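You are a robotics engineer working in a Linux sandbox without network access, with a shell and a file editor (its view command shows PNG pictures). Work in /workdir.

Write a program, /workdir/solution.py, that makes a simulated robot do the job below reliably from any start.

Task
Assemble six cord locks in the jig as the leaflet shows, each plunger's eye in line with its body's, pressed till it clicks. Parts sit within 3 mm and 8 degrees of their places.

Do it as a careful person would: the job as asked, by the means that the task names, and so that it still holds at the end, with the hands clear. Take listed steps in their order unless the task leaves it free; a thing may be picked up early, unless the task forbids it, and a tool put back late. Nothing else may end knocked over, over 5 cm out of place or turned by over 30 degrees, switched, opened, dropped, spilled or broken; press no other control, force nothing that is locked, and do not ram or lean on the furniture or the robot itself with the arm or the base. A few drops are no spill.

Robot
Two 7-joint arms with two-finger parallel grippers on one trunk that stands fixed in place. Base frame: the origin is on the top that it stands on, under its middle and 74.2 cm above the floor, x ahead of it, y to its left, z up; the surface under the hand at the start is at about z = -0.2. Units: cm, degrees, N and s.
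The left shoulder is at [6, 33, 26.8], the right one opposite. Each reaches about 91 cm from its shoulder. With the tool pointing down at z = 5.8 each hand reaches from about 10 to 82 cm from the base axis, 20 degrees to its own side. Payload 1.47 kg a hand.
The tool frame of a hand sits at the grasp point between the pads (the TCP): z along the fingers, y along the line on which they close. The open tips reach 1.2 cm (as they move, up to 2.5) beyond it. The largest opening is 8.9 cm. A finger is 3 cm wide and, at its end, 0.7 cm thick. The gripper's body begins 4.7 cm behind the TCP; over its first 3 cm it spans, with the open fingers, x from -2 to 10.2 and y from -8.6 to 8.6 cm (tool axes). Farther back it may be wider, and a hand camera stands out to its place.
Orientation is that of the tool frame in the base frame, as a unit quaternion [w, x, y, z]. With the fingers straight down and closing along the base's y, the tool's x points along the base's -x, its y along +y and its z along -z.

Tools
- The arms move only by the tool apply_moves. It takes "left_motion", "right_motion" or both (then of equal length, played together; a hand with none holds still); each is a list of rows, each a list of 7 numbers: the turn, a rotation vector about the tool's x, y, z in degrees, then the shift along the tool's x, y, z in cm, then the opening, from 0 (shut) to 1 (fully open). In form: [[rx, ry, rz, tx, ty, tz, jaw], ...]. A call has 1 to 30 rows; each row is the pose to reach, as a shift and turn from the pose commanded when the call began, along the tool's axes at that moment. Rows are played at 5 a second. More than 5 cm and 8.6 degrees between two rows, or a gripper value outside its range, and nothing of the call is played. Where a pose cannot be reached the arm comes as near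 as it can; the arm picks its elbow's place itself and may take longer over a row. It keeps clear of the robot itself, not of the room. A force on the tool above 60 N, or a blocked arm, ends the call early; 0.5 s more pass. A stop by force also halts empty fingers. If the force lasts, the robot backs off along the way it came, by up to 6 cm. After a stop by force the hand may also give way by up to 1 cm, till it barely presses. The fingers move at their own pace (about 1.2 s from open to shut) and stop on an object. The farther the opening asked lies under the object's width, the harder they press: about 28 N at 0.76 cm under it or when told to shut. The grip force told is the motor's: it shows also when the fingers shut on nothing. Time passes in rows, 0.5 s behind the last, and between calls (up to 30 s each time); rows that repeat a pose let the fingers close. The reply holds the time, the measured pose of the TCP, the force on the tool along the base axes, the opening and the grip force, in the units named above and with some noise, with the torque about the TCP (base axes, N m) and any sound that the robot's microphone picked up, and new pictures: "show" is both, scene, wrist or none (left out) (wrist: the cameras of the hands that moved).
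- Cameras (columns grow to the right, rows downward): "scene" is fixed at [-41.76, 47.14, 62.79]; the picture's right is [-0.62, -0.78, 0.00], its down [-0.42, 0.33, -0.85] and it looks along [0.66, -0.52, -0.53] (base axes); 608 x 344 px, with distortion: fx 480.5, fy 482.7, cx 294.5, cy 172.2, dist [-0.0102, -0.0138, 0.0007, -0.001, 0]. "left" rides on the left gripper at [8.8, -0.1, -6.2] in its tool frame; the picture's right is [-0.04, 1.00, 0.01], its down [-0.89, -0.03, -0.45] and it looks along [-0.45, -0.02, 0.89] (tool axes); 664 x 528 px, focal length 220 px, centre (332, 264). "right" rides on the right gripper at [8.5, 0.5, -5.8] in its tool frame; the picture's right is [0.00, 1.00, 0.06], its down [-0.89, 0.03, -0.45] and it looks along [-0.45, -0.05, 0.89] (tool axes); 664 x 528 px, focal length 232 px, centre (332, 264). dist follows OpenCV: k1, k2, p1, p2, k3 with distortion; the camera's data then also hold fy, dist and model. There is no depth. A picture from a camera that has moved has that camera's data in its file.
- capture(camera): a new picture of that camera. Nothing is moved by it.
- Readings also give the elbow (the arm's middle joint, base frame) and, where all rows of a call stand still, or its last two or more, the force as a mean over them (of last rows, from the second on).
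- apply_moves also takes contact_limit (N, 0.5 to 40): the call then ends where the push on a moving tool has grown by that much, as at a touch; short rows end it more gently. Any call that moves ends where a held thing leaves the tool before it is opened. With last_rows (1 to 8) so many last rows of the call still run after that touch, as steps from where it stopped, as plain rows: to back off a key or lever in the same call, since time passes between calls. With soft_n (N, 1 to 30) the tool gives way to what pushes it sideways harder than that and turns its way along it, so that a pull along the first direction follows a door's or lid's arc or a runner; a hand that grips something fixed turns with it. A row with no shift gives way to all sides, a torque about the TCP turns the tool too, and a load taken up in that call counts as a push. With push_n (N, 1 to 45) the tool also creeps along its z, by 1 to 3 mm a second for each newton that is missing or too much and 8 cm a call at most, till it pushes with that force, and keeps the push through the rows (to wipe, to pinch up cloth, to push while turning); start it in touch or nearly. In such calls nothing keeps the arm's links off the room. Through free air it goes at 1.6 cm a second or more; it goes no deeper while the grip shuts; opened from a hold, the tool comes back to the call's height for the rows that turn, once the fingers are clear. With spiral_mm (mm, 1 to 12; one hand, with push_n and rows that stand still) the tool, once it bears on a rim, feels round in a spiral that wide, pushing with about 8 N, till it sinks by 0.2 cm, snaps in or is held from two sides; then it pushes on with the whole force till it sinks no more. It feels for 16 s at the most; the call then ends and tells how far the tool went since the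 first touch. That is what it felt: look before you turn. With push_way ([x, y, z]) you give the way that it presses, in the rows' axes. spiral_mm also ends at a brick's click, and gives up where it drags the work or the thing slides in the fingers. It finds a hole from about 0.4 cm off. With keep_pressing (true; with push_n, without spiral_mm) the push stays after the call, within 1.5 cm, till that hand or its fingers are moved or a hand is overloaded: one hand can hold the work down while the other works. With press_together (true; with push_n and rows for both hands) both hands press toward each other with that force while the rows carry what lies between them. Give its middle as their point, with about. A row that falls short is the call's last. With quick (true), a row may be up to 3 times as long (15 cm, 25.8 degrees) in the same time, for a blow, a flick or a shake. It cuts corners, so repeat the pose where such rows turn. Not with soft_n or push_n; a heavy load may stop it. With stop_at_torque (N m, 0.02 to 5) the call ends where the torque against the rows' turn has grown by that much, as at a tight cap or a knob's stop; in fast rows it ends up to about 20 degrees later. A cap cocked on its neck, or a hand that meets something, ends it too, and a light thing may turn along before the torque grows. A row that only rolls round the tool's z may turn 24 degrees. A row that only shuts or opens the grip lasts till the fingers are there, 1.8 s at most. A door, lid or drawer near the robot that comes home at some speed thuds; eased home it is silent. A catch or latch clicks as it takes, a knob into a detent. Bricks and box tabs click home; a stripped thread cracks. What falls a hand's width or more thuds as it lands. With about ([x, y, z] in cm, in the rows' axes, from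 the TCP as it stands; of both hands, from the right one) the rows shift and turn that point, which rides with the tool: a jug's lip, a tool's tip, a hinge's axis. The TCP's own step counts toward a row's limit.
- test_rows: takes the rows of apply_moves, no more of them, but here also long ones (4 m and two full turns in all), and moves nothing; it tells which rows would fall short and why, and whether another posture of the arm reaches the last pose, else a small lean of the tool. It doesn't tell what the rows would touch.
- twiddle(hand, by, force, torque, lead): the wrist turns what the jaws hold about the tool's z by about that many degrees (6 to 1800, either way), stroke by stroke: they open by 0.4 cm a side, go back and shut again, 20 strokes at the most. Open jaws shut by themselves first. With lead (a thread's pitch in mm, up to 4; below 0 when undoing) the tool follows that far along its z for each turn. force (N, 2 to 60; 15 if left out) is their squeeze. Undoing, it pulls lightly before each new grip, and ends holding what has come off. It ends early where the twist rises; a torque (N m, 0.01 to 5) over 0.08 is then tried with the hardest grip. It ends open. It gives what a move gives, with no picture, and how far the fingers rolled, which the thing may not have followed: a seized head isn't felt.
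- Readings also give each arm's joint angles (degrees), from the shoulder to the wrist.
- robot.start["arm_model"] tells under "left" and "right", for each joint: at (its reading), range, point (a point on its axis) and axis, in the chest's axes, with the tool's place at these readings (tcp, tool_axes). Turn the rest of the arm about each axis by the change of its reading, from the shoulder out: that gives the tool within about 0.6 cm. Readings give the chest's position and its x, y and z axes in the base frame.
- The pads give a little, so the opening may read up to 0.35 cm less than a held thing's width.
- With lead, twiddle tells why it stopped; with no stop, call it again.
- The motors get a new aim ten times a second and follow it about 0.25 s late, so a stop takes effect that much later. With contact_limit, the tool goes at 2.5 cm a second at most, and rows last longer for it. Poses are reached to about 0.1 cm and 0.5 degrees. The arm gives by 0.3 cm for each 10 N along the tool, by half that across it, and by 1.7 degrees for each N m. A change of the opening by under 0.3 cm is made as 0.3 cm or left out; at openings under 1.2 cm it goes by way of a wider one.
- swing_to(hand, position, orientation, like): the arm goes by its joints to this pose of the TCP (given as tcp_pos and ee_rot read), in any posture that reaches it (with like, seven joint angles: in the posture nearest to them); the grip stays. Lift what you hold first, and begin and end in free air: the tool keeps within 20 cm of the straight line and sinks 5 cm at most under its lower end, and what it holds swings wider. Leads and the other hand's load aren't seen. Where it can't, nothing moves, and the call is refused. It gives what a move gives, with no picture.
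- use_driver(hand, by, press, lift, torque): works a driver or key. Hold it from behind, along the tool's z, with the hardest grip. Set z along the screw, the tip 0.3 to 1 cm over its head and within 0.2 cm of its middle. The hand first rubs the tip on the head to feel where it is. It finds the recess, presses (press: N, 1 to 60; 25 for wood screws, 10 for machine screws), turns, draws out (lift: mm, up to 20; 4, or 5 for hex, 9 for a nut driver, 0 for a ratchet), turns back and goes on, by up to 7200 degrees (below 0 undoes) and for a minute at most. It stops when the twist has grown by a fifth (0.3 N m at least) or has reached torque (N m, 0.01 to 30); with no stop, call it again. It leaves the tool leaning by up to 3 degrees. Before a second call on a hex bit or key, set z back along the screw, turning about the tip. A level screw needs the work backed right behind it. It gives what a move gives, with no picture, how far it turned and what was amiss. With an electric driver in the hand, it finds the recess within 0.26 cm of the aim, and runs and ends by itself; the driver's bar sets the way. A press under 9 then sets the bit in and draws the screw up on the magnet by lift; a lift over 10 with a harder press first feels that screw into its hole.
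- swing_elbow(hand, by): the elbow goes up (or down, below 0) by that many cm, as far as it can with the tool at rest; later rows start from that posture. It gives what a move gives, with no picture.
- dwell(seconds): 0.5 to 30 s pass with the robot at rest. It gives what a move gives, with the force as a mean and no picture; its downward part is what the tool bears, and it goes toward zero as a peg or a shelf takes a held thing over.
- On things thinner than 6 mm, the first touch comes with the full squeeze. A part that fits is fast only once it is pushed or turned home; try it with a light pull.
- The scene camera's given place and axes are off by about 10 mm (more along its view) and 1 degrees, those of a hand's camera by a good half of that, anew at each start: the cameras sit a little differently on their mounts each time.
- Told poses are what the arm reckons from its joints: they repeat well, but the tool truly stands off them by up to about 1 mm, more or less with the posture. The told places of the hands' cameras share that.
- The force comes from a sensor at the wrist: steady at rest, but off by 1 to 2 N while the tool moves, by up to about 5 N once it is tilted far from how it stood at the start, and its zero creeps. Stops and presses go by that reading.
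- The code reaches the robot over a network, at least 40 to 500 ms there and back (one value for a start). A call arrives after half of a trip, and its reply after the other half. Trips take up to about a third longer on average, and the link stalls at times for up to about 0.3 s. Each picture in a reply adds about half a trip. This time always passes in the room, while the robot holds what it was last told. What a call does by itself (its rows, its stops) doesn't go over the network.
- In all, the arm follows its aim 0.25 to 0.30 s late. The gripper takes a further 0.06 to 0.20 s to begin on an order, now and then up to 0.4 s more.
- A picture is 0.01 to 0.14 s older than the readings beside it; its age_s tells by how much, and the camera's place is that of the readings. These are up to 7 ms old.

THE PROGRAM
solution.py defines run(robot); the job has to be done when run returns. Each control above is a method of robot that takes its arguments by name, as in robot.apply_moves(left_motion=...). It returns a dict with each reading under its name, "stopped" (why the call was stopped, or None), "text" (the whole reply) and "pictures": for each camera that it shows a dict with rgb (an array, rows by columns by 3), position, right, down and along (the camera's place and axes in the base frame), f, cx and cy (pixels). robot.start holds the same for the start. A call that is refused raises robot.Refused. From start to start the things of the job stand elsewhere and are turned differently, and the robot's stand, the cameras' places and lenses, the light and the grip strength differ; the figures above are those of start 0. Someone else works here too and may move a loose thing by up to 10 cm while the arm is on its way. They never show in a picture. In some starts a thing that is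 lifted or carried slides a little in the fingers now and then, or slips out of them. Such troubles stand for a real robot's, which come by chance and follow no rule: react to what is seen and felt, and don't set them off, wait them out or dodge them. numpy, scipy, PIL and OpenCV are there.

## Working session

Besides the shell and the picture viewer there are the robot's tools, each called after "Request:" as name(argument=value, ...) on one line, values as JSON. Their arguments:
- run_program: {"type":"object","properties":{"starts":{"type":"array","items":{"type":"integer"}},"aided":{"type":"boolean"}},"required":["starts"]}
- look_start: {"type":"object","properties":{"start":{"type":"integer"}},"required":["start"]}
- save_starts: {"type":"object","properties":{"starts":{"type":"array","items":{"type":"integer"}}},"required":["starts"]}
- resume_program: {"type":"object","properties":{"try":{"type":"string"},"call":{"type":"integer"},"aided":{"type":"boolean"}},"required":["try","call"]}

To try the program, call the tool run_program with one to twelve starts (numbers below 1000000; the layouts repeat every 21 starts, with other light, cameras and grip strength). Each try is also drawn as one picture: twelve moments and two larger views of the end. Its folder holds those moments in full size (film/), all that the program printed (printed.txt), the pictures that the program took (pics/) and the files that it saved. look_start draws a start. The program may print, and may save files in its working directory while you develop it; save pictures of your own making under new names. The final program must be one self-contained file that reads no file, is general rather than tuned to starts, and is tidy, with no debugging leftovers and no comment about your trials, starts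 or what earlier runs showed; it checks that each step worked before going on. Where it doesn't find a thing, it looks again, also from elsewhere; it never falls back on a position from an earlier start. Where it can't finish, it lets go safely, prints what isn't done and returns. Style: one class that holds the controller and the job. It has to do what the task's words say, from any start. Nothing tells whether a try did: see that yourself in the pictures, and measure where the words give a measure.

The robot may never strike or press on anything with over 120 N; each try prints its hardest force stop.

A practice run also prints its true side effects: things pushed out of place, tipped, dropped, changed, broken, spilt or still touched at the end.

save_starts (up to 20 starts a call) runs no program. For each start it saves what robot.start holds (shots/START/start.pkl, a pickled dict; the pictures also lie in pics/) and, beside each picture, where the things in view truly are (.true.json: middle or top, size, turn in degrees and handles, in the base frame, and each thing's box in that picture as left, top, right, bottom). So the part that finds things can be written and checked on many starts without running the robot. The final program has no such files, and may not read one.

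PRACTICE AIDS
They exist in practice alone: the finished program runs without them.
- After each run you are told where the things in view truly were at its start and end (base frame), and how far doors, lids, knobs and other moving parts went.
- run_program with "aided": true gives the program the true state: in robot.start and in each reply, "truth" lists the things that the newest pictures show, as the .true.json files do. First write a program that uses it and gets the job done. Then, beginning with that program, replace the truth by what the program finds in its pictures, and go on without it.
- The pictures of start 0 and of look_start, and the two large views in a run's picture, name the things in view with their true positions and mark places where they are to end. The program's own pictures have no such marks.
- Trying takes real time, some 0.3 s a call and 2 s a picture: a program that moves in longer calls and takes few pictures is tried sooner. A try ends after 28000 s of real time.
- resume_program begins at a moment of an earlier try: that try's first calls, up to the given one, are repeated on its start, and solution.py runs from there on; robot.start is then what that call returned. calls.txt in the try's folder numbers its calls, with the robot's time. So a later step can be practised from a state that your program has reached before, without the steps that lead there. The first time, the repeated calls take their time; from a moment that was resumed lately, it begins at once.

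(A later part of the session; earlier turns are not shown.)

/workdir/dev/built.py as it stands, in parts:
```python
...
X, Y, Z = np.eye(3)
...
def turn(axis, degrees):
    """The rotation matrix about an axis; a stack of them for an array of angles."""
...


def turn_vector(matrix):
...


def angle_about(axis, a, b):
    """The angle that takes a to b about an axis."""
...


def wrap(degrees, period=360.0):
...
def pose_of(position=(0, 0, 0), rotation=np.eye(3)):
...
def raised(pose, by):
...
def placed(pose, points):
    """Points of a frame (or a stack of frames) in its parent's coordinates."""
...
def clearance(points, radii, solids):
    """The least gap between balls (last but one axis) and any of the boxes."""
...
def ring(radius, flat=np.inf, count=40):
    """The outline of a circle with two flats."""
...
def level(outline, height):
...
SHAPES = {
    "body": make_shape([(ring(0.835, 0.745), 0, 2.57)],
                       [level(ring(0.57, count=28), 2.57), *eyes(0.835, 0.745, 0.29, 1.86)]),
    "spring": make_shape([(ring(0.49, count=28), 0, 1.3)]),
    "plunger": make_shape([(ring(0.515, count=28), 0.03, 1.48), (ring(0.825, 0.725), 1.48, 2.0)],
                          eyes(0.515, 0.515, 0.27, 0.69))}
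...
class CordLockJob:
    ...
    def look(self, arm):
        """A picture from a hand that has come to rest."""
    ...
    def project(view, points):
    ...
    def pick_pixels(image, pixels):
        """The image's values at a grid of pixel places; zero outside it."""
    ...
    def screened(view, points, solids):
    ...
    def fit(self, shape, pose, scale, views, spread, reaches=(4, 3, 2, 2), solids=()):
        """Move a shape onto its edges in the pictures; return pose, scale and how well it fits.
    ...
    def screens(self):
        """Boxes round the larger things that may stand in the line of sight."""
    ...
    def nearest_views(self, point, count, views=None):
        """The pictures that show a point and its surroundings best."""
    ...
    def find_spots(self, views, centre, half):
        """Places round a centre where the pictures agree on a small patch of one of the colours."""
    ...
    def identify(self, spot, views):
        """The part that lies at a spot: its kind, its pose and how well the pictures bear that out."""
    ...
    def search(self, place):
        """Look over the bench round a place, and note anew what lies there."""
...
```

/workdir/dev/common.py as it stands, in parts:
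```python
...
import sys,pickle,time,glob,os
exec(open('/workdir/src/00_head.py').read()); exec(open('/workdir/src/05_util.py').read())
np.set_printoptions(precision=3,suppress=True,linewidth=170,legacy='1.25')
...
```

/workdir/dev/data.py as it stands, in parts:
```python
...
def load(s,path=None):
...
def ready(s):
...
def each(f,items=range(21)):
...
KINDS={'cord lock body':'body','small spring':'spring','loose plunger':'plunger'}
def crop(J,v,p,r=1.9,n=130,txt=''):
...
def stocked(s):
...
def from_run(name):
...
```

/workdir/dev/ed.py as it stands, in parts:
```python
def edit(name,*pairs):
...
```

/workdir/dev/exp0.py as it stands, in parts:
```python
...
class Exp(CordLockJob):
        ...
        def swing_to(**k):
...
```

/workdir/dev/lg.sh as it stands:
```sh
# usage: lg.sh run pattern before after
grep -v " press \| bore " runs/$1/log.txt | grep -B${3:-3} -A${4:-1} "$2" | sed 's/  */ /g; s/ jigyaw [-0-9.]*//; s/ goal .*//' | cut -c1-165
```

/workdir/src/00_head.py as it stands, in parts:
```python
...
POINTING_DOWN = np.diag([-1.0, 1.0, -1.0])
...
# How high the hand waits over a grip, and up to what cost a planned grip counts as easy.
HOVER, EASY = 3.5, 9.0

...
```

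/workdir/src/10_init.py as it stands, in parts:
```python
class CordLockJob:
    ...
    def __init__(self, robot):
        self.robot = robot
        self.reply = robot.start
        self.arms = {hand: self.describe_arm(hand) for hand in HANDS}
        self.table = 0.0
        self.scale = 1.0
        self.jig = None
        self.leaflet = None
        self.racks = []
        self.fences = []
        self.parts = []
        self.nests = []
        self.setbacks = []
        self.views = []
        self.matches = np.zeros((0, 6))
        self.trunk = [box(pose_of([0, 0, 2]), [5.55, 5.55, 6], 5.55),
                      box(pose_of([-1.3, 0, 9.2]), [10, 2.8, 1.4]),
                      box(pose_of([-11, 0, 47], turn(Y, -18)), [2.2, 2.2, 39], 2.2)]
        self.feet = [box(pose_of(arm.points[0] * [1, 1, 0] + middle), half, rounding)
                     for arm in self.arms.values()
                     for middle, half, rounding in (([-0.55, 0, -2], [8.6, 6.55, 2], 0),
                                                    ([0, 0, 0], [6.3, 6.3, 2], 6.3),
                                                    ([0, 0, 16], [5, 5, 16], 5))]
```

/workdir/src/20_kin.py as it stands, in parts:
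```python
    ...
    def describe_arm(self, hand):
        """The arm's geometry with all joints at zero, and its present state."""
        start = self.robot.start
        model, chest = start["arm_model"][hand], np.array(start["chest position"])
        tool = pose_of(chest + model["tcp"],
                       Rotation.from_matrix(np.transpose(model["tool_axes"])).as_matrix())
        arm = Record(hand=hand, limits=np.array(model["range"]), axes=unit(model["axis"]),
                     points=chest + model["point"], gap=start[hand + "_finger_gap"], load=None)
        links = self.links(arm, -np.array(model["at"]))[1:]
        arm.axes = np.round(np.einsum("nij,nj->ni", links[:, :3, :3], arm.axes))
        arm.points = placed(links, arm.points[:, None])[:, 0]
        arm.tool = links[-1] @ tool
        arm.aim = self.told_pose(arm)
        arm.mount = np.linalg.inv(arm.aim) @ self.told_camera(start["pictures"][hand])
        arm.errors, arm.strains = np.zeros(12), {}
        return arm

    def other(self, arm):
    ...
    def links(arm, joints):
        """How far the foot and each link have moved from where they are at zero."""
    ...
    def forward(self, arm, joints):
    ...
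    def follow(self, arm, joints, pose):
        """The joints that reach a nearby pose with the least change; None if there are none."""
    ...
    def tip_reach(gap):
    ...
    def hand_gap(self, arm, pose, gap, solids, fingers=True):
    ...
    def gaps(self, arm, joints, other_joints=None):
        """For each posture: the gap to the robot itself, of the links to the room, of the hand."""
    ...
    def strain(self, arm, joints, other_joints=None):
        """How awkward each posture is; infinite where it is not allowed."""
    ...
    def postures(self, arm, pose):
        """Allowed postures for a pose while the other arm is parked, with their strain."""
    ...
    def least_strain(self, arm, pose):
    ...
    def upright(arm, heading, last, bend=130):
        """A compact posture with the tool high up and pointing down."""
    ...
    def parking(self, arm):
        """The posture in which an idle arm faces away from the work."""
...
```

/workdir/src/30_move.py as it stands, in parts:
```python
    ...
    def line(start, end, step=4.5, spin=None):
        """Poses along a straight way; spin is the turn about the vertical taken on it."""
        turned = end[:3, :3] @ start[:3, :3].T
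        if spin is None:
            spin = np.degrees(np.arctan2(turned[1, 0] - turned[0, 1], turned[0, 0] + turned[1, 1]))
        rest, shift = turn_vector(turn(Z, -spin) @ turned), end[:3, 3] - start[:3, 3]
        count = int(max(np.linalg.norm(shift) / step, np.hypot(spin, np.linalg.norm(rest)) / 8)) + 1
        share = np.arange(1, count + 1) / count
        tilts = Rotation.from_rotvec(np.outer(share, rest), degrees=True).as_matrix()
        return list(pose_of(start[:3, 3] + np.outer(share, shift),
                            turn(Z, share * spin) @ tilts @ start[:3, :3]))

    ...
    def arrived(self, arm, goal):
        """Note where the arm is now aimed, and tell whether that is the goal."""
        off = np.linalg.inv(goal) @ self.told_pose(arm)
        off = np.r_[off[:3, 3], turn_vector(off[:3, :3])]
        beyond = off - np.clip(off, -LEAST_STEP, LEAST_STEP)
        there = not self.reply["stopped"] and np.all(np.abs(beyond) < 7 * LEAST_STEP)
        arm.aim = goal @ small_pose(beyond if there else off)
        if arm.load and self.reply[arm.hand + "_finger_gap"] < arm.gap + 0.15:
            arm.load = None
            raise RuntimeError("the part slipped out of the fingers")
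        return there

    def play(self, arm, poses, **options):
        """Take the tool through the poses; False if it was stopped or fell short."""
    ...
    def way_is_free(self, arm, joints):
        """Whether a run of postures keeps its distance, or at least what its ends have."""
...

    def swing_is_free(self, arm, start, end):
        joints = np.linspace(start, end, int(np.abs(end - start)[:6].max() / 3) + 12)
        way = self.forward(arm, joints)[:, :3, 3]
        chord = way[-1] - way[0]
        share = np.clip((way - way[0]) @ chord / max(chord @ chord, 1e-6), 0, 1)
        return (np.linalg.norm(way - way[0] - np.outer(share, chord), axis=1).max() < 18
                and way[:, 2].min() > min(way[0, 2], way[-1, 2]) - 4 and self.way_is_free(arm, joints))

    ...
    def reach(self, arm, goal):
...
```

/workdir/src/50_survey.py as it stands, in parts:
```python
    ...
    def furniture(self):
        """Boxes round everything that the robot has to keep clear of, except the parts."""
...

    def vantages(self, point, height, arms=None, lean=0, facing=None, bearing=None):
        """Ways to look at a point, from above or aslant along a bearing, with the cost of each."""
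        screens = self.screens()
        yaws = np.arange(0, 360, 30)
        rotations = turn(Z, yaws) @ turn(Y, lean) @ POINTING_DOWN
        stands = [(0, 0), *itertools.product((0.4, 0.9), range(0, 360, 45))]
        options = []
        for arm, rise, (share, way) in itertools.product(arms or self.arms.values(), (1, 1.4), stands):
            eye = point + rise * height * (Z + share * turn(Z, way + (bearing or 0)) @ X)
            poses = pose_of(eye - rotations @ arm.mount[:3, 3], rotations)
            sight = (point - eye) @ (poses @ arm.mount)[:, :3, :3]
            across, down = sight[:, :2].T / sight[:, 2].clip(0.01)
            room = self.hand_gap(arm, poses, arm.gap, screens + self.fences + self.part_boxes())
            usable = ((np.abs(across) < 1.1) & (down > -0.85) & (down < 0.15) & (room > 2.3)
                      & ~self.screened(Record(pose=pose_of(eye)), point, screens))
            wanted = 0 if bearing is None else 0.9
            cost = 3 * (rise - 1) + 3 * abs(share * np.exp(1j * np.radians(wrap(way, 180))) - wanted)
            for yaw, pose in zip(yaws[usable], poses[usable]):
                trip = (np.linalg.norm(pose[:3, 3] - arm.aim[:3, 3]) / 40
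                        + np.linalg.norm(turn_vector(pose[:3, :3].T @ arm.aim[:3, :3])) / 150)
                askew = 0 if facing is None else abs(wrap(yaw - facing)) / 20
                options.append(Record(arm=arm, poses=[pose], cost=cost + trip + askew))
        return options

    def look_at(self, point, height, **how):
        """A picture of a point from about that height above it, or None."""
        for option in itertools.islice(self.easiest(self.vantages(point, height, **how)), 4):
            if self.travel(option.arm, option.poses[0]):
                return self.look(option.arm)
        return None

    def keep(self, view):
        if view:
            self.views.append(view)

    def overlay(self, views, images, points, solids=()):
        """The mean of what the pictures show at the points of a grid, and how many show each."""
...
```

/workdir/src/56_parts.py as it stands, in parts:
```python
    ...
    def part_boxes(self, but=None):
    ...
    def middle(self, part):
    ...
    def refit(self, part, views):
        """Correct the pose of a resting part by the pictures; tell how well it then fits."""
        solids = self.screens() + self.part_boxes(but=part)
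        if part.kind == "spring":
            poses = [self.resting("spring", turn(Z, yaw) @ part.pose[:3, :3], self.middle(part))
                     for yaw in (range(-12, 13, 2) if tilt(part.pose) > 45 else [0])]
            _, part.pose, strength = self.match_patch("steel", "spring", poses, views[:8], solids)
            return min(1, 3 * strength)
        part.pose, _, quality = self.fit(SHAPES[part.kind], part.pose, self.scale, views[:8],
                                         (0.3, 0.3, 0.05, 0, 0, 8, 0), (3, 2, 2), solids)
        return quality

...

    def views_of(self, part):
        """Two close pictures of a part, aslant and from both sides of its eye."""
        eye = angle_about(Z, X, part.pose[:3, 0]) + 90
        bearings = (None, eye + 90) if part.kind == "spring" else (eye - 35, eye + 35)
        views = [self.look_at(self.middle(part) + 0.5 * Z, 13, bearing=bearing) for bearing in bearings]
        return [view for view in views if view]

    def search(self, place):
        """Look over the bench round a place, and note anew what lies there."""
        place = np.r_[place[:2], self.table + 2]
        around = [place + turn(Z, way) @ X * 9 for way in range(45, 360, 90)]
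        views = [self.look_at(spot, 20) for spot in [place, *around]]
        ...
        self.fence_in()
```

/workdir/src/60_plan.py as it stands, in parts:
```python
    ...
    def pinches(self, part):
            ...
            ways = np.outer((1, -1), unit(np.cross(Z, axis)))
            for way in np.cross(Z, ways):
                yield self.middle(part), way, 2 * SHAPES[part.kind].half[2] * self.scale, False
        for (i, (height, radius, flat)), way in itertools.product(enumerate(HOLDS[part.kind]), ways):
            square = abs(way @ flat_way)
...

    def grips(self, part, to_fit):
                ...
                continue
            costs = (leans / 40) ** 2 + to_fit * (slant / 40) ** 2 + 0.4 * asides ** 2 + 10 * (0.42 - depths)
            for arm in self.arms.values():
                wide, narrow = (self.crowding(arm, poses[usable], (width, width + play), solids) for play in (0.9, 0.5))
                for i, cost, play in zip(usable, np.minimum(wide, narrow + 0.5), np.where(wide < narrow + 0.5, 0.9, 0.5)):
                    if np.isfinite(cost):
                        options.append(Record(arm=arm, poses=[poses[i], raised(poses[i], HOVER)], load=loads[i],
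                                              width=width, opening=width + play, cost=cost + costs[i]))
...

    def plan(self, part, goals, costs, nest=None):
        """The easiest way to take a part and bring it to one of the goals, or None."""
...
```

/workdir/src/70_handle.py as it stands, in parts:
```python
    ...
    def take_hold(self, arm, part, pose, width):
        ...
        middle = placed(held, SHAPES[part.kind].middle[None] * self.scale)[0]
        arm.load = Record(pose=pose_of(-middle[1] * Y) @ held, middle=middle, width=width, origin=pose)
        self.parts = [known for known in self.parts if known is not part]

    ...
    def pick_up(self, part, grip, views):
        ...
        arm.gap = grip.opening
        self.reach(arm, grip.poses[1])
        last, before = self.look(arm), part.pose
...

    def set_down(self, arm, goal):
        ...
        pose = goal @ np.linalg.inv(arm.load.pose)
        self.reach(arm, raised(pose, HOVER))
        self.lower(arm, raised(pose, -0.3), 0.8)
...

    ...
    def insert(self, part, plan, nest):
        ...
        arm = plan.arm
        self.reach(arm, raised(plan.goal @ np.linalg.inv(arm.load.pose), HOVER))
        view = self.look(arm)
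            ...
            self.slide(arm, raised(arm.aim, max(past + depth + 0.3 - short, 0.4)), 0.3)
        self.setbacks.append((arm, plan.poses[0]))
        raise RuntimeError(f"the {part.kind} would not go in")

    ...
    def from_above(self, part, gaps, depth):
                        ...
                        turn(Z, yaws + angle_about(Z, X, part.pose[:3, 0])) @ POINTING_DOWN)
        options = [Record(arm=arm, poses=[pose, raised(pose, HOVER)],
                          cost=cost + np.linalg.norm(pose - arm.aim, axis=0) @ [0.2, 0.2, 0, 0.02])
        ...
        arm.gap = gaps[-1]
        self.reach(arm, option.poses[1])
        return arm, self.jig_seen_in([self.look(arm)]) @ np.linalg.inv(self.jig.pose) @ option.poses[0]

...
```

View /tmp/show.png

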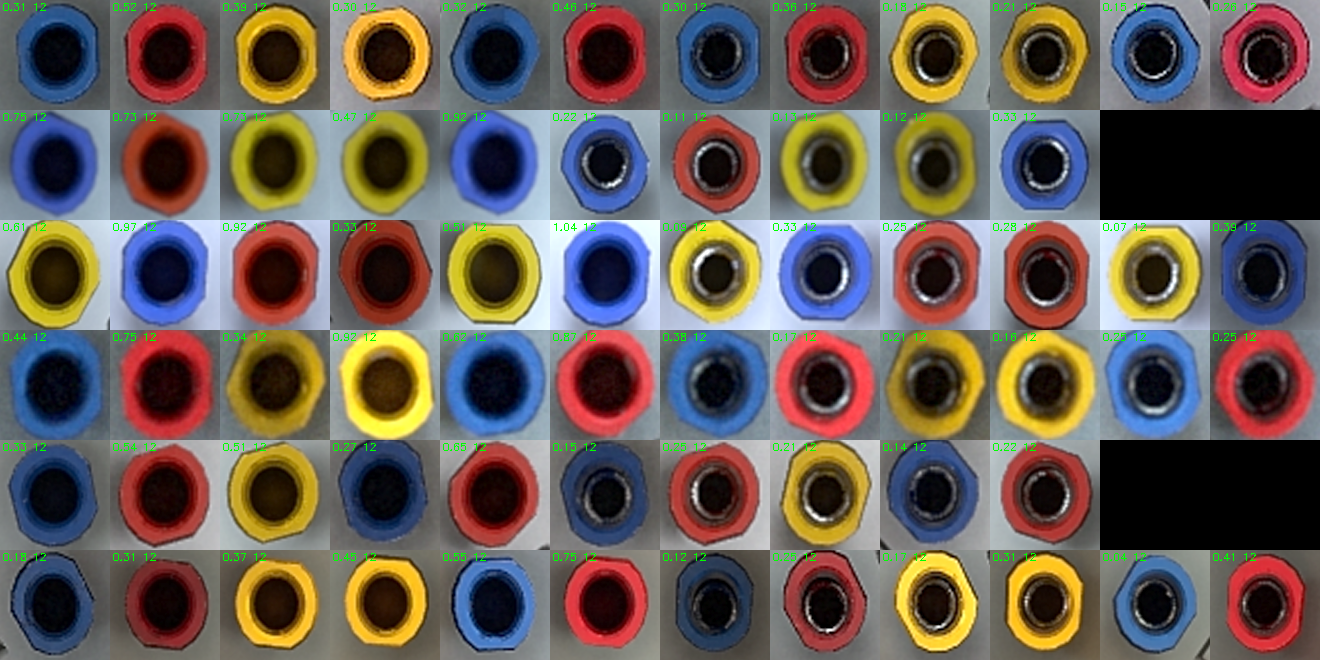

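```bash
cd /workdir && cat > dev/t34.py <<'E'
exec(open('/workdir/dev/data.py').read())
np.set_printoptions(precision=2, suppress=True, linewidth=200)
prof=[]
for r in ['024_start0']+[f'025_start{s}' for s in (3,5,9,12,16,20)]:
    J,K,S=from_run(r); out=[]; errs=[]
    for i,k in enumerate(K):
        if k.tag!='bore': continue
        v=k.view
        pose,_,q=J.fit(SHAPES['body'],k.pose,J.scale,[v],(.2,.2,0,0,0,10,0),(3,2,2,2),J.screens())
        pts=placed(pose,np.array([level(ring(r),1.45) for r in (0.1,0.36,0.42,0.48)]+[level(ring(0.66),2.57)])*J.scale)
        c=J.pick_pixels(v.rgb,J.project(v,pts)).astype(float)
        pale=c.min(2); out.append((pale[1:4].max(0).mean()-pale[0].mean())/c[4].max(1).mean())
        if k.truth:
            errs.append(wrap(angle_about(Z,X,pose[:3,0])-k.truth['yaw'],180))
            P=pose_of(pose[:3,3],turn(Z,k.truth['yaw'])); a=np.radians(np.arange(0,360,2.)); rr=np.arange(.68,.95,.005)
            top=placed(pose,2.57*J.scale*Z[None])[0]
            pts=top+(J.scale*rr[:,None,None]*np.stack([np.cos(a),np.sin(a),0*a],1))@P[:3,:3].T
            im=J.pick_pixels(np.float32(v.rgb),J.project(v,pts)); t=im.max(2)-im.min(2); t=(t-t[-6:].mean())/(t[:3].mean()-t[-6:].mean())
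            prof.append(.68+.005*t.clip(0,1).sum(0))
    print(r,np.array(out),np.round(errs,1))
p=np.mean(prof,0); p=(p[:90]+p[90:])/2; print(np.round(p[:46]*1000).astype(int)); print(np.round(np.r_[p[0],p[:44:-1]]*1000).astype(int))
E
python3 dev/t34.py
```

```text
024_start0 [-0.01  0.   -0.   -0.   -0.01  0.    0.25  0.22  0.28  0.3   0.4   0.23] [ 1.   0.7 -0.2 -0.6  0.7  0.  -0.9  1.2  0.   0.2  3.4 -1.3]
025_start3 [-0.   -0.   -0.   -0.   -0.01  0.38  0.3   0.28  0.35  0.34] [ 5.7 -1.6 -0.6 -1.3  3.   0.6 -0.  -0.  -0.3  1.3]
025_start5 [-0.   -0.    0.    0.    0.01 -0.01  0.47  0.38  0.43  0.43  0.5   0.33] [-0.   1.6 -1.1 -0.2  1.9 -0.6  0.2 -0.4 -2.2  0.5 -0.3  1.2]
025_start9 [ 0.    0.    0.    0.01 -0.01 -0.    0.21  0.3   0.21  0.23  0.31  0.17] [ 1.4  1.5  0.8 -0.1  1.  -0.7 -0.5  0.9  0.4  0.3  0.6  0.2]
025_start12 [-0.02  0.   -0.   -0.01 -0.01  0.58  0.36  0.36  0.46  0.44] [ 3.  -0.4  0.3 -1.3  0.4  4.6 -2.4  1.  -0.3  1.7]
025_start16 [-0.   -0.   -0.   -0.   -0.01 -0.    0.4   0.43  0.3   0.39] [-2.5  0.6  0.1 -0.2 -0.3  1.   0.2 -0.5  0.4  0.7]
025_start20 [ 0.01  0.   -0.   -0.   -0.   -0.    0.41  0.39  0.24  0.17  0.41  0.19] [-1.1 -3.  -0.5  0.1 -0.2  0.4  0.4  1.8 -0.8  0.6 -1.4  0.6]
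[842 841 840 838 837 837 837 839 840 842 843 843 842 840 839 838 837 838 840 841 842 843 841 840 837 836 836 836 837 838 838 835 829 820 810 800 791 783 776 770 765 761 758 756 754 754]
[842 841 839 837 836 835 835 836 838 839 840 839 838 836 835 834 834 834 836 837 838 838 837 835 833 832 832 832 834 835 835 833 827 818 809 799 790 782 775 769 764 761 758 756 754 754]
```

```bash
cd /workdir && cat > dev/over.py <<'E'
import re,sys,glob,numpy as np
for f in sorted(sum((glob.glob(f'/workdir/runs/{p}*/log.txt') for p in sys.argv[1:]),[])):
    L=open(f).read().split('\n')
    for i,l in enumerate(L):
        m=re.search(r' over .*err \[(.*?)\] tilt (\d+)/(\d+) dyaw ([-\d.]+)',l)
        if m:
            e=np.array(m[1].split(),float)
            if (np.abs(e).max()>0.13 or abs(int(m[2])-int(m[3]))>1 or ('spring' not in l and abs(float(m[4]))>3)) and np.abs(e).max()<2:
                print(f.split('/')[3],re.sub(r'\s+',' ',l),'|',' '.join(re.search(r'short=(\S+)',x)[1] for x in L[i+1:i+8] if ' lower ' in x))
E
python3 dev/over.py 025
```

```text
025_start20 #92 185s over blue body [26.3 17.8 4.9] err [-0.02 -0.02 -0.3 ] tilt 0/0 dyaw -0.3 jigyaw 0.5  | -0.12
025_start20 #241 443s over yellow body [25.7 7.2 4.9] err [-0.01 -0.01 -0.16] tilt 0/1 dyaw -1.6 jigyaw 1.5  | 0.52 -0.07
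025_start20 #433 799s over blue plunger [26.4 17.8 6.2] err [-0.05 -0.01 -0.04] tilt 0/0 dyaw 8.3 jigyaw -8.5  | -0.03
025_start3 #118 243s over blue body [26.9 15.8 4.8] err [-0.01 0. 0.03] tilt 0/0 dyaw -3.4 jigyaw 3.2  | 0.64 0.02
025_start3 #228 426s over yellow body [27.3 8.4 4.9] err [0.06 0.03 0.08] tilt 0/0 dyaw -6.0 jigyaw 6.2  | 0.62 0.69 0.68 -0.02
025_start3 #372 669s over blue body [27.6 1. 4.8] err [-0.04 0.02 -0.03] tilt 0/0 dyaw -8.4 jigyaw 8.2  | 0.6 0.75 0.63 0.72 0.55 0.75 0.74
025_start3 #421 748s over blue body [27.6 1.1 4.8] err [0.01 0.06 0.04] tilt 0/0 dyaw -7.2 jigyaw 7.2  | 0.65 0.69 0.69 0.65 0.67 0.76 0.83
025_start3 #470 828s over blue body [27.6 1. 4.9] err [-0.02 0.04 0.07] tilt 0/0 dyaw 4.9 jigyaw -4.8  | -0.01
025_start3 #505 885s over red body [27.7 -2.6 4.8] err [ 0.05 -0.14 -0.17] tilt 0/0 dyaw 0.5 jigyaw -0.8  | 0.51 -0.16
025_start3 #953 1684s over yellow plunger [27.4 4.7 6.2] err [ 0.01 0.02 -0.03] tilt 0/4 dyaw -37.1 jigyaw 37.2  | 0.09
025_start5 #356 733s over steel spring [28.1 -8.9 6.8] err [0.09 0.06 0.01] tilt 0/176 dyaw -79.8 jigyaw 79.6  | 0.0 0.0
025_start5 #377 770s over steel spring [ 28.1 -12.9 6.6] err [-0. -0. 0.03] tilt 0/180 dyaw -26.9 jigyaw -3.4  | 0.0 -0.01
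025_start9 #340 731s over steel spring [23.6 6.6 6.6] err [ 0.15 0.05 -0.07] tilt 0/0 dyaw -3.5 jigyaw -86.7  | 0.06 -0.0
```

```bash
cd /workdir; python3 dev/show.py 025_start20 92 241 433 && cp /tmp/show.png /tmp/a.png && python3 dev/show.py 025_start3 372 953 && cp /tmp/show.png /tmp/b.png && python3 dev/show.py 025_start5 335 356 377 && python3 -c "
import cv2,numpy as np
cv2.imwrite('/tmp/show.png',np.hstack([cv2.imread(f'/tmp/{n}.png') for n in ('a','b','show')]))"; sh dev/lg.sh 025_start20 "#433 " 4 4
```

```text
#414 764s lower steel spring [25.2 0.2 6.2] x=0 y=0 short=0.05 depth=0.51 force=[-0.6 0.2 -0.1] stop=False
#422 777s inspect blue plunger [ 24.9 -23.2 0.3] err [ 0. -0.03 -0.01] tilt 81/81 dyaw 0.3 quality=0.71
#422 777s plan blue plunger [ 24.9 -23.2 0.3] left cost 4.1 lean 45/36 camz 0.7 open 0.9 load [-0.13 0. 3.4 ]
#426 786s hover blue plunger [ 24.9 -23.2 0.3] err [ 0. -0.03 -0.01] tilt 81/81 dyaw 0.3 quality=0.69 moved=0.04
#433 799s over blue plunger [26.4 17.8 6.2] err [-0.05 -0.01 -0.04] tilt 0/0 dyaw 8.3 
#435 804s lower blue plunger [26.4 17.8 6.2] x=0 y=0 short=-0.03 depth=0.9 force=[-1.3 0.8 3.3] stop=False
#441 813s exam blue plunger [26.4 17.8 2.7] err [ 0.05 -0.04 -0.11] tilt 0/0 dyaw 2.7 quality=0.63
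#454 830s exam blue plunger [26.3 17.7 2.7] err [ 0.05 0.03 -0.11] tilt 0/0 dyaw 0.1 quality=0.67
#466 847s exam blue plunger [26.4 17.7 2.7] err [ 0.09 -0.11 0.06] tilt 1/0 dyaw 0.3 quality=0.67
```

View /tmp/show.png

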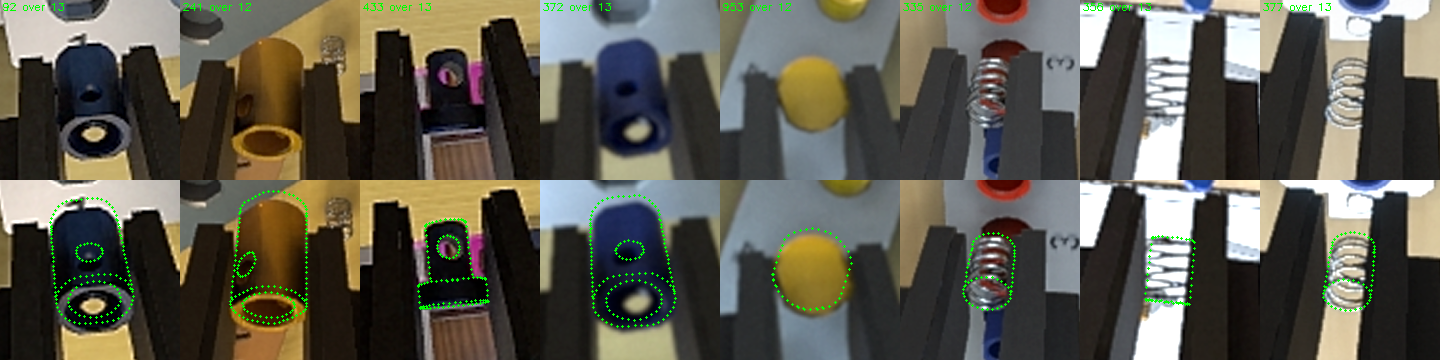

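```bash
cd /workdir && cp -r src /tmp/src_025 && python3 - <<'E'
exec(open('dev/ed.py').read())
edit('20_kin.py',
("        links = self.links(arm, -np.array(model[\"at\"]))[1:]\n","        arm.limits[5, 0] = 2  # the wrist is never bent through its straight position\n        links = self.links(arm, -np.array(model[\"at\"]))[1:]\n"))
edit('30_move.py',
("""        count = int(max(np.linalg.norm(shift) / step, np.hypot(spin, np.linalg.norm(rest)) / 8)) + 1
""","""        count = int(max(np.linalg.norm(shift) / step, np.linalg.norm(rest + spin * Z) / 8)) + 1
"""),
("""        if arm.load and self.reply""","""        self.clicks += any(word in str(self.reply.get("heard")) for word in ("snap", "click"))
        if arm.load and self.reply"""),
(("    def swing_is_free(",None),'''    def trail(self, arm, joints, poses):
        """The posture in which the arm ends if its tool follows the poses; None if it cannot."""
        trail = [joints]
        for pose in poses:
            joints = self.follow(arm, joints, pose)
            if (joints is None or np.abs(joints - trail[-1]).max() > 35
                    or np.any((joints < arm.limits[:, 0]) | (joints > arm.limits[:, 1]))):
                return None
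            trail.append(joints)
        return joints if self.way_is_free(arm, np.array(trail)) else None

    @staticmethod
    def to_open_space(arm, pose):
        """The level shift that brings a pose to the free space in front of the arm."""
        return np.r_[[29, arm.points[0, 1] / 3] - pose[:2, 3], 0]

    def straight_ways(self, arm, goal):
        """Yield the free ways of the tool to a pose, low ones first, each with its last posture."""
        spin = angle_about(Z, arm.aim[:3, 1], goal[:3, 1])
        for lift, bow in ((None, 0), (0, 0), (3, 0), (3, 0.6), (9, 0), (9, 1)):
            for by in sorted(spin + np.array([0, 360, -360]), key=abs)[:2]:
                if lift is None:
                    poses = self.line(arm.aim, goal, spin=by)
                else:
                    height = max(arm.aim[2, 3], goal[2, 3]) + lift
                    begin, end = (raised(pose, height - pose[2, 3]) for pose in (arm.aim, goal))
                    across = self.line(begin, end, spin=by)
                    half = (len(across) + 1) // 2
                    via, share = across[half - 1], half / len(across)
                    via = pose_of(bow * self.to_open_space(arm, via)) @ via
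                    poses = (self.line(arm.aim, begin) + self.line(begin, via, spin=by * share)
                             + self.line(via, end, spin=by * (1 - share)) + self.line(end, goal))
                joints = self.trail(arm, self.joints(arm), poses)
                if joints is not None:
                    yield poses, joints

    def ways_out(self, arm, joints, pose):
        """The stops that the tool can reach from a pose by going up and toward open space."""
        stops = [Record(joints=joints, poses=[pose])]
        for lift, share in ((6, 0), (15, 0), (27, 0), (2, 0.5), (9, 0.5), (9, 1)):
            top = raised(pose, lift)
            poses = [pose, *self.line(pose, top),
                     *self.line(top, pose_of(share * self.to_open_space(arm, top)) @ top)]
            stops.append(Record(joints=self.trail(arm, joints, poses), poses=poses))
        return [stop for stop in stops if stop.joints is not None]

    def swing_cost(self, arm, start, end):
        """What speaks against a swing: nearness to the robot itself; infinite if it is not free."""
        joints = np.linspace(start, end, int(np.abs(end - start)[:6].max() / 3) + 12)
        way = self.forward(arm, joints)[:, :3, 3]
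        chord = way[-1] - way[0]
        share = np.clip((way - way[0]) @ chord / max(chord @ chord, 1e-6), 0, 1)
        if (np.linalg.norm(way - way[0] - np.outer(share, chord), axis=1).max() > 18
                or way[:, 2].min() < way[[0, -1], 2].min() - 4 or not self.way_is_free(arm, joints)):
            return np.inf
        return 50 * max(0, 9.5 - self.gaps(arm, joints)[0].min())

    def route(self, arm, goals, refused):
        """The best chain of stops, joined by swings, from here to one of the goals; or None."""
        starts, between = self.ways_out(arm, self.joints(arm), arm.aim), []
        for joints in np.linspace(starts[0].joints, goals[0].joints, 3):
            heading = angle_about(Z, X, self.forward(arm, joints)[:3, 3] - arm.points[0])
            joints = self.upright(arm, heading, joints[6])
            between.append(Record(joints=joints, poses=[self.forward(arm, joints)]))
        chains = [(first, *via, last) for first in starts for last in goals
                  for count in range(4) for via in itertools.combinations(between, count)]
        costs = np.array([12.0 * (len(chain[0].poses) + len(chain[-1].poses)) for chain in chains])
        unchecked = {}
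        for i, chain in enumerate(chains):
            for a, b in zip(chain, chain[1:]):
                costs[i] += np.linalg.norm(a.joints - b.joints) + 40
                unchecked.setdefault((id(a), id(b)), []).append(i)
        while np.isfinite(costs.min()):
            chain = chains[costs.argmin()]
            legs = [(a, b) for a, b in zip(chain, chain[1:]) if (id(a), id(b)) in unchecked]
            if not legs:
                return chain
            a, b = legs[0]
            alike = sum(np.abs(leg - [a.joints, b.joints]).max() < 10 for leg in refused)
            costs[unchecked.pop((id(a), id(b)))] += (
                np.inf if alike else self.swing_cost(arm, a.joints, b.joints))
        return None

    def swing(self, arm, joints, pose):
        """Bring the tool to a pose and the arm to a posture; False if there is no free way."""
        goals, refused = self.ways_out(arm, joints, pose), []
        for _ in range(6):
            stops = self.route(arm, goals, refused)
            if not stops or not self.play(arm, stops[0].poses[1:]):
                return False
            try:
                for stop in stops[1:]:
                    target = stop.poses[-1]
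                    self.reply = self.robot.swing_to(
                        hand=arm.hand, position=target[:3, 3].tolist(), like=stop.joints.tolist(),
                        orientation=np.roll(Rotation.from_matrix(target[:3, :3]).as_quat(), 1).tolist())
                    if not self.arrived(arm, target) or np.abs(self.joints(arm) - stop.joints).max() > 20:
                        return False
                return self.play(arm, stop.poses[-2::-1])
            except self.robot.Refused:
                refused.append(np.array([self.joints(arm), stop.joints]))
        return False

    def park(self, arm):
        goal = self.parking(arm)
        return (np.abs(self.joints(arm) - goal).max() < 10
                or self.swing(arm, goal, self.forward(arm, goal)))

    def travel(self, arm, pose, hover=0.0):
        """Bring the tool through free air to a pose, or over it, with the other arm parked.

        A hand that carries a part keeps low, so it rather puts up with an awkward posture.
        """
        (joints, cost), goal = self.postures(arm, pose), raised(pose, hover)
        if not len(joints) or not self.park(self.other(arm)):
            return False
        for tolerated in cost.min() + np.array([5 if arm.load else 1, 5, 10, 50]):
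            for poses, last in itertools.islice(self.straight_ways(arm, goal), 2):
                last = self.follow(arm, last, pose)
                if last is not None and self.strain(arm, last[None])[0] < tolerated:
                    if self.play(arm, poses):
                        return True
                    break
            best = np.argmin(cost + np.linalg.norm(joints - self.joints(arm), axis=1) / 300)
            over = self.follow(arm, joints[best], goal)
            if np.isfinite(cost[best]) and over is not None and self.swing(arm, over, goal):
                return True
            cost[np.abs(joints - joints[best]).max(1) < 20] = np.inf
        return False

    def hover(self, arm, pose):
        if not self.travel(arm, pose, HOVER):
            self.setbacks.append((arm, pose))
            raise RuntimeError("the arm found no free way")

    def easiest(self, options, patience=600):
        """Yield options (arm, pose, cost), best first, with the arm's strain counted in."""
        queue = [(option.cost, i, False) for i, option in enumerate(options)]
        heapq.heapify(queue)
        while queue:
            cost, i, counted = heapq.heappop(queue)
            if counted:
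                options[i].cost = cost
                yield options[i]
            elif patience > 0:
                patience -= 1
                cost += self.least_strain(options[i].arm, options[i].pose)
                if np.isfinite(cost):
                    heapq.heappush(queue, (cost, i, True))
'''))
edit('10_init.py',("        self.setbacks = []\n","        self.setbacks = []\n        self.clicks = 0\n        self.last_seen = None\n"))
edit('00_head.py',("3.5, 9.0","3.5, 6.0"))
edit('50_survey.py',(("    def vantages(","    def keep("),'''    def vantages(self, point, height, arms=None, lean=0, facing=None, bearing=None):
        """Ways to look at a point, from above or aslant along a bearing, with the cost of each."""
        screens = self.screens()
        solids = self.furniture()[:1] + screens + self.fences + self.part_boxes()
        yaws = np.arange(0, 360, 30)
        rotations = turn(Z, yaws) @ turn(Y, lean) @ POINTING_DOWN
        stands = [(0, 0), *itertools.product((0.4, 0.9), range(0, 360, 45))]
        options = []
        for arm, rise, (share, way) in itertools.product(arms or self.arms.values(), (1, 1.2, 1.5), stands):
            eye = point + rise * height * (Z + share * turn(Z, way + (bearing or 0)) @ X)
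            if self.screened(Record(pose=pose_of(eye)), point, screens):
                continue
            poses = pose_of(eye - rotations @ arm.mount[:3, 3], rotations)
            sight = (point - eye) @ (poses @ arm.mount)[:, :3, :3]
            tips = ([1.6, 0, self.tip_reach(arm.gap)] - arm.mount[:3, 3]) @ arm.mount[:3, :3]
            across, down = sight[:, :2].T / sight[:, 2].clip(0.01)
            usable = ((np.abs(across) < 1.1) & (down > -0.85) & (down < tips[1] / tips[2] + 0.1)
                      & ((np.abs(across) > 0.5) | (down < tips[1] / tips[2] - 0.25))
                      & (self.hand_gap(arm, poses, arm.gap, solids) > 2))
            wanted = 0 if bearing is None else 0.9
            cost = 3 * (rise - 1) + 3 * abs(share * np.exp(1j * np.radians(wrap(way, 180))) - wanted)
            for yaw, pose in zip(yaws[usable], poses[usable]):
                trip = (np.linalg.norm(pose[:3, 3] - arm.aim[:3, 3]) / 40
                        + np.linalg.norm(turn_vector(pose[:3, :3].T @ arm.aim[:3, :3])) / 150)
                askew = 0 if facing is None else abs(wrap(yaw - facing)) / 20
                options.append(Record(arm=arm, pose=pose, cost=cost + trip + askew))
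        return options

    def look_at(self, point, height, **how):
        """A picture of a point from about that height above it, or None."""
        for option in itertools.islice(self.easiest(self.vantages(point, height, **how)), 4):
            if self.travel(option.arm, option.pose):
                return self.look(option.arm)
        return None

'''))
edit('56_parts.py',("(0.3, 0.3, 0.05, 0, 0, 8, 0)","(0.3, 0.3, 0, 0, 0, 8, 0)"),
(("    def views_of(","    def search("),'''    def views_of(self, part):
        """Close pictures of a part: from above, and aslant from both sides of its eye."""
        eye = angle_about(Z, X, part.pose[:3, 0]) + 90
        bearings = (eye + 90, None) if part.kind == "spring" else (eye - 35, eye + 35, None)
        views = [self.look_at(self.middle(part) + 0.3 * Z, 12, bearing=bearing) for bearing in bearings]
        return [view for view in views if view]

'''))
edit('60_plan.py',
("poses=[poses[i], raised(poses[i], HOVER)]","pose=poses[i]"),("poses=[pose, raised(pose, HOVER)]","pose=pose"),
("""            for way in np.cross(Z, ways):
                yield self.middle(part), way, 2 * SHAPES[part.kind].half[2] * self.scale, False
""","""            outline = placed(part.pose, SHAPES[part.kind].points * self.scale)
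            for way in np.cross(Z, ways):
                yield self.middle(part), way, 2 * SHAPES[part.kind].half[2] * self.scale, False
                for diagonal in turn(Z, np.array([-35, 35])) @ way:
                    corners = outline[np.argsort(outline @ diagonal)[[0, -1]]]
                    yield corners.mean(0), diagonal, np.ptp(corners @ diagonal), False
"""),
("+ 10 * (0.42 - depths)\n","+ 10 * (0.42 - depths)\n            costs += 8 * max(0, width / self.scale - 2 * SHAPES[part.kind].half[2])\n"),
)
edit('70_handle.py',
("self.reach(arm, grip.poses[1])","self.hover(arm, grip.pose)"),("self.reach(arm, raised(pose, HOVER))","self.hover(arm, pose)"),
("self.reach(arm, raised(plan.goal @ np.linalg.inv(arm.load.pose), HOVER))","self.hover(arm, plan.goal @ np.linalg.inv(arm.load.pose))"),
("plan.poses[0]","plan.pose"),("poses=[pose, raised(pose, HOVER)]","pose=pose"),("self.reach(arm, option.poses[1])","self.hover(arm, option.pose)"),("option.poses[0]","option.pose"))
E
grep -n "self.reach(\|\.poses\[[01]\]" src/*.py; cat dev/t28.py
```

```text
exec(open('/workdir/dev/data.py').read())
def one(s):
    J=stocked(s); out=[]; t0=time.time(); costs={}
    T=[u for u in J.truth if u['name'] in KINDS]
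    for p in J.parts:
        if min(np.linalg.norm(u['centre']-J.middle(p)) for u in T)>.3 and p.kind!='plunger': out.append(f'FALSE {p.kind} {p.quality:.2f}')
    q=min(p.quality for p in J.parts if p.kind=='spring')
    for kind in ('body','spring','plunger'):
        for n in J.nests:
            c=[p for p in J.parts if not p.nest and p.kind==kind and p.colour in(n.colour,'steel')]
            if not c: out.append('MISSING '+kind); continue
            p=max(c,key=lambda p:clearance(J.middle(p)[None],0,J.obstacles(p)[1:]))
            pl=J.plan_fitting(p,n)
            if not pl or pl.cost>12:
                a=J.plan_setting_aside(p,n)
                out.append(f"{kind[0]}{n.number}{np.round(J.middle(p)[:2])} {pl and round(pl.cost,1)}>{a and round(a.cost,1)}")
            else: costs.setdefault(kind[0],[]).append(round(pl.cost))
            p.nest=n; n.parts.append(p); p.pose=raised(J.nest_pose(n,J.jig.pose),{'body':0,'spring':.22,'plunger':1.5}[kind]*J.scale)
    print(s,len(J.parts),f'q{q:.2f} {time.time()-t0:.0f}s',' '.join(k+''.join('%x'%c for c in v) for k,v in costs.items()),' | '.join(out),flush=True)
each(one,list(map(int,sys.argv[1:])) or range(21))
```

```bash
cd /workdir && grep -n " press " runs/025_start5/log.txt | sed -n 4,12p | cut -c1-140; grep -B8 "heard=snap" runs/025_start5/log.txt | grep -c press; cat > solution.py <<'E'
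import numpy as np
def run(robot):
    r = robot.start
    hand = min(("left", "right"), key=lambda h: r[h + "_tcp_pos"][2])
    def go(tag, zs, **k):
        r = robot.apply_moves(**{hand + "_motion": [[0, 0, 0, 0, 0, z, 0] for z in zs]}, **k)
        print(tag, r[hand + "_tcp_pos"], r[hand + "_ft_force"], r["stopped"], r.get("heard"), [l for l in r["text"].split("\n") if "push" in l or "note" in l])
    print(r[hand + "_tcp_pos"], r[hand + "_ft_force"])
    go("still", [0] * 3)
    go("push45", [0] * 5, push_n=45)
    go("push45 long", [0] * 15, push_n=45)
    go("plain +.1", [0.1] * 3)
    go("plain +.1", [0.1] * 3)
    go("push45", [0] * 5, push_n=45)
    go("push45 +.2", [0.1, 0.2], push_n=45)
    go("push45", [0] * 5, push_n=45)
    go("push45 +.4", [0.1, 0.2, 0.3, 0.4], push_n=45)
    go("push45", [0] * 5, push_n=45)
    go("limit", [0.1, 0.2, 0.3], contact_limit=6)
    go("up", [-0.5, -1, -2, -3])
E
```

```text
99:#412 835s press yellow plunger [27.6  6.6  3.1]  force=[-2.2 -3.7 29.1] at=[ 0.07  0.1  -0.2 ] heard=snap
107:#446 896s press blue plunger [27.8  2.7  3. ]  force=[-1.1  1.2 10.1] at=[ 0.07 -0.13  0.01] heard=None
108:#447 898s press blue plunger [27.8  2.7  3. ]  force=[-2.9  1.5 17. ] at=[ 0.12 -0.13 -0.01] heard=None
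109:#448 900s press blue plunger [27.8  2.7  3. ]  force=[-1.7  2.  22.6] at=[ 0.08 -0.12 -0.03] heard=None
110:#449 901s press blue plunger [27.8  2.7  3. ]  force=[-3.1  2.2 28.8] at=[ 0.09 -0.11 -0.05] heard=None
111:#450 903s press blue plunger [27.8  2.7  3. ]  force=[-4.   3.3 35. ] at=[ 0.07 -0.11 -0.06] heard=None
112:#451 904s press blue plunger [27.8  2.7  3. ]  force=[-4.4  3.2 39.1] at=[ 0.06 -0.12 -0.08] heard=None
113:#452 906s press blue plunger [27.8  2.7  3. ]  force=[-5.   4.6 45.6] at=[ 0.02 -0.12 -0.18] heard=snap
121:#486 971s press red plunger [27.8 -1.1  3. ]  force=[-0.4 -0.8  8.8] at=[0.03 0.08 0.02] heard=None
37
```

Request:
resume_program(try="025_start5", call=451)

```text
start 5: the program ran to its end; ended at 925 s after 12 calls; force stops 0; side effects: none; picture: runs/026_start5/film.png
truly, at the start (base frame, cm): cord lock body middle [32.5, -30.9, 1.1], turned 142.0 degrees; small spring middle [24.0, -17.1, 0.2], turned 79.0 degrees; small spring middle [13.0, -13.5, 0.4], turned -152.0 degrees; cord lock body middle [32.3, -23.2, 1.1], turned -92.0 degrees; small spring middle [18.8, -13.4, 0.4], turned -59.0 degrees; cord lock body middle [5.8, -7.9, 1.1], turned -60.0 degrees; small spring middle [31.3, -20.1, 0.4], turned 141.0 degrees; cord lock body middle [44.6, -32.3, 1.1], turned 82.0 degrees; small spring middle [13.3, -17.3, 0.4], turned 14.0 degrees; cord lock body middle [32.7, -5.1, 1.1], turned -150.0 degrees; small spring middle [33.2, -11.6, 0.4], turned 77.0 degrees; loose plunger middle [31.6, 17.6, 0.4], turned -68.0 degrees; loose plunger middle [35.3, 25.0, 0.4], turned 84.0 degrees; loose plunger middle [19.7, 0.8, 0.4], turned 39.0 degrees; loose plunger middle [44.3, -17.8, 0.4], turned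 180.0 degrees; loose plunger middle [21.0, -7.1, 0.4], turned 25.0 degrees
truly, at the end (base frame, cm): cord lock body middle [27.6, 6.6, 1.7], turned 91.0 degrees; small spring middle [28.0, -9.0, 1.3], turned -11.0 degrees; cord lock body middle [28.1, -12.9, 1.7], turned -89.0 degrees; cord lock body middle [27.9, -5.1, 1.7], turned -89.0 degrees; cord lock body middle [27.8, -1.2, 1.7], turned -89.0 degrees; small spring middle [28.0, -13.0, 1.3], turned 91.0 degrees; cord lock body middle [28.0, -9.0, 1.7], turned -89.0 degrees; cord lock body middle [27.8, 2.7, 1.7], turned 92.0 degrees; small spring middle [27.9, -5.1, 1.3], turned 81.0 degrees; loose plunger middle [31.6, 17.6, 0.4], turned -68.0 degrees; loose plunger middle [35.3, 25.0, 0.4], turned 84.0 degrees; loose plunger middle [19.7, 0.8, 0.4], turned 39.0 degrees; loose plunger middle [44.3, -17.8, 0.4], turned 180.0 degrees; loose plunger middle [27.6, 6.6, 3.0], turned 92.0 degrees; loose plunger middle [27.8, 2.7, 3.0], turned -88.0 degrees; plunger rack middle [38.2, 4.8, 0.5], turned 134.0 degrees
[27.83, 2.51, 6.45] [-4.4, 3.2, 39.1]
still [27.79, 2.54, 6.34] [-4.1, 3.1, 37.6] None snap []
push45 [27.78, 2.5, 6.33] [-4.7, 4.8, 43.8] None None []
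push45 long [27.82, 2.5, 6.35] [-5.0, 5.2, 44.4] None None []
plain +.1 [27.83, 2.47, 6.35] [-6.1, 6.0, 47.0] None None []
plain +.1 [27.82, 2.46, 6.34] [-5.7, 6.1, 48.8] None None []
push45 [27.83, 2.49, 6.35] [-5.7, 5.6, 44.6] None None []
push45 +.2 [27.81, 2.49, 6.35] [-5.5, 5.6, 46.1] None None []
push45 [27.83, 2.48, 6.35] [-5.8, 5.6, 44.6] None None []
push45 +.4 [27.83, 2.49, 6.35] [-6.3, 4.7, 46.5] None None []
push45 [27.83, 2.49, 6.35] [-6.1, 5.3, 44.7] None None []
limit [27.81, 2.4, 6.44] [-1.0, 1.4, 4.0] stopped in row 3 (left hand): the force on the tool changed by as much as was asked; the commanded pose now lies on the row's line, as far along as the tool got None []
up [27.81, 2.61, 9.33] [0.2, 0.7, -0.6] None None []
```

```bash
cd /workdir && cat > dev/t35.py <<'E'
exec(open('/workdir/dev/data.py').read())
np.set_printoptions(precision=1, suppress=True, linewidth=200)
names=set()
for s in range(21):
    J=ready(s); inv=np.linalg.inv(J.jig.pose)
    P=placed(inv,np.array([u['centre'] for u in J.truth if u['name'] in KINDS]))
    o=[]
    for u in J.truth:
        names.add(u['name'])
        if u['name'] in KINDS or u['name'] in('leaflet',) or 'rack' in u['name'] or 'jig' in u['name']: continue
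        p=placed(inv,np.array([u['centre']]))[0]
        if abs(p[0]-5)<50 and abs(p[1])<38: o.append(f"{u['name'][:9]}{np.int32(p[:2])}")
    print(s,np.int32(P.min(0)[:2]),np.int32(P.max(0)[:2]),' '.join(o))
print(names)
E
python3 dev/t35.py
```

```text
0 [-24 -21] [40 17] 
1 [-27 -16] [36 18] stock box[-28  35] sample ca[-40  14] sample ca[-41  -3]
2 [-22 -21] [39 17] stock box[-25  37]
3 [-17 -13] [39 17] 
4 [-24 -15] [32 17] 
5 [-27 -22] [29 16] 
6 [-25 -16] [37 16] 
7 [-20 -22] [29 17] 
8 [-13 -17] [38 18] 
9 [-21 -13] [36 21] 
10 [-20 -17] [35 15] 
11 [-26 -16] [31 25] 
12 [-28 -19] [36 19] stock box[-29  36] sample ca[-42   8]
13 [-26 -15] [37 15] 
14 [-18 -16] [36 18] 
15 [-25 -15] [35 16] 
16 [-21 -21] [42 21] stock box[-27  37]
17 [-19 -21] [24 20] stock box[-28  34] sample ca[-43   9] sample ca[-43   0]
18 [ -9 -13] [39 17] 
19 [-20 -17] [41 17] 
20 [-23 -15] [36 24] 
{'spring rack', 'loose plunger', 'stock box', 'small spring', 'sample case cover', 'sample case base', 'leaflet', 'cord lock body', 'plunger rack'}
```

```bash
cd /workdir && cat > dev/t35.py <<'E'
exec(open('/workdir/dev/data.py').read())
np.set_printoptions(precision=1, suppress=True, linewidth=200)
def one(s):
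    J=stocked(s); inv=np.linalg.inv(J.jig.pose); ims=[]
    for sp in J.find_spots(J.views,placed(J.jig.pose,5*X[None])[0],(53,38)):
        if clearance(sp.place[None],.2,J.part_boxes())<0: continue
        p=J.identify(sp,J.views)
        if p.quality>0.3:
            v=J.nearest_views(sp.place+.5*Z,1)[0]; l=placed(inv,sp.place[None])[0]
            im=crop(J,v,sp.place,3.5,130,f'{s} {p.colour[:3]} {p.kind[:3]} {p.quality:.2f}'); cv2.putText(im,f'{l[0]:.0f},{l[1]:.0f} {sp.score:.2f}',(2,125),0,.4,(0,255,0)); ims.append(im)
    return ims
ims=sum(each(one),[]); print(len(ims)); ims=ims[:60]
ims+=[0*ims[0]]*(-len(ims)%10)
cv2.imwrite('/tmp/show.png',np.vstack([np.hstack(ims[i:i+10]) for i in range(0,len(ims),10)])[...,::-1])
E
time python3 dev/t35.py
```

```text
41
real	3m37.792s
user	6m35.583s
sys	0m29.721s
```

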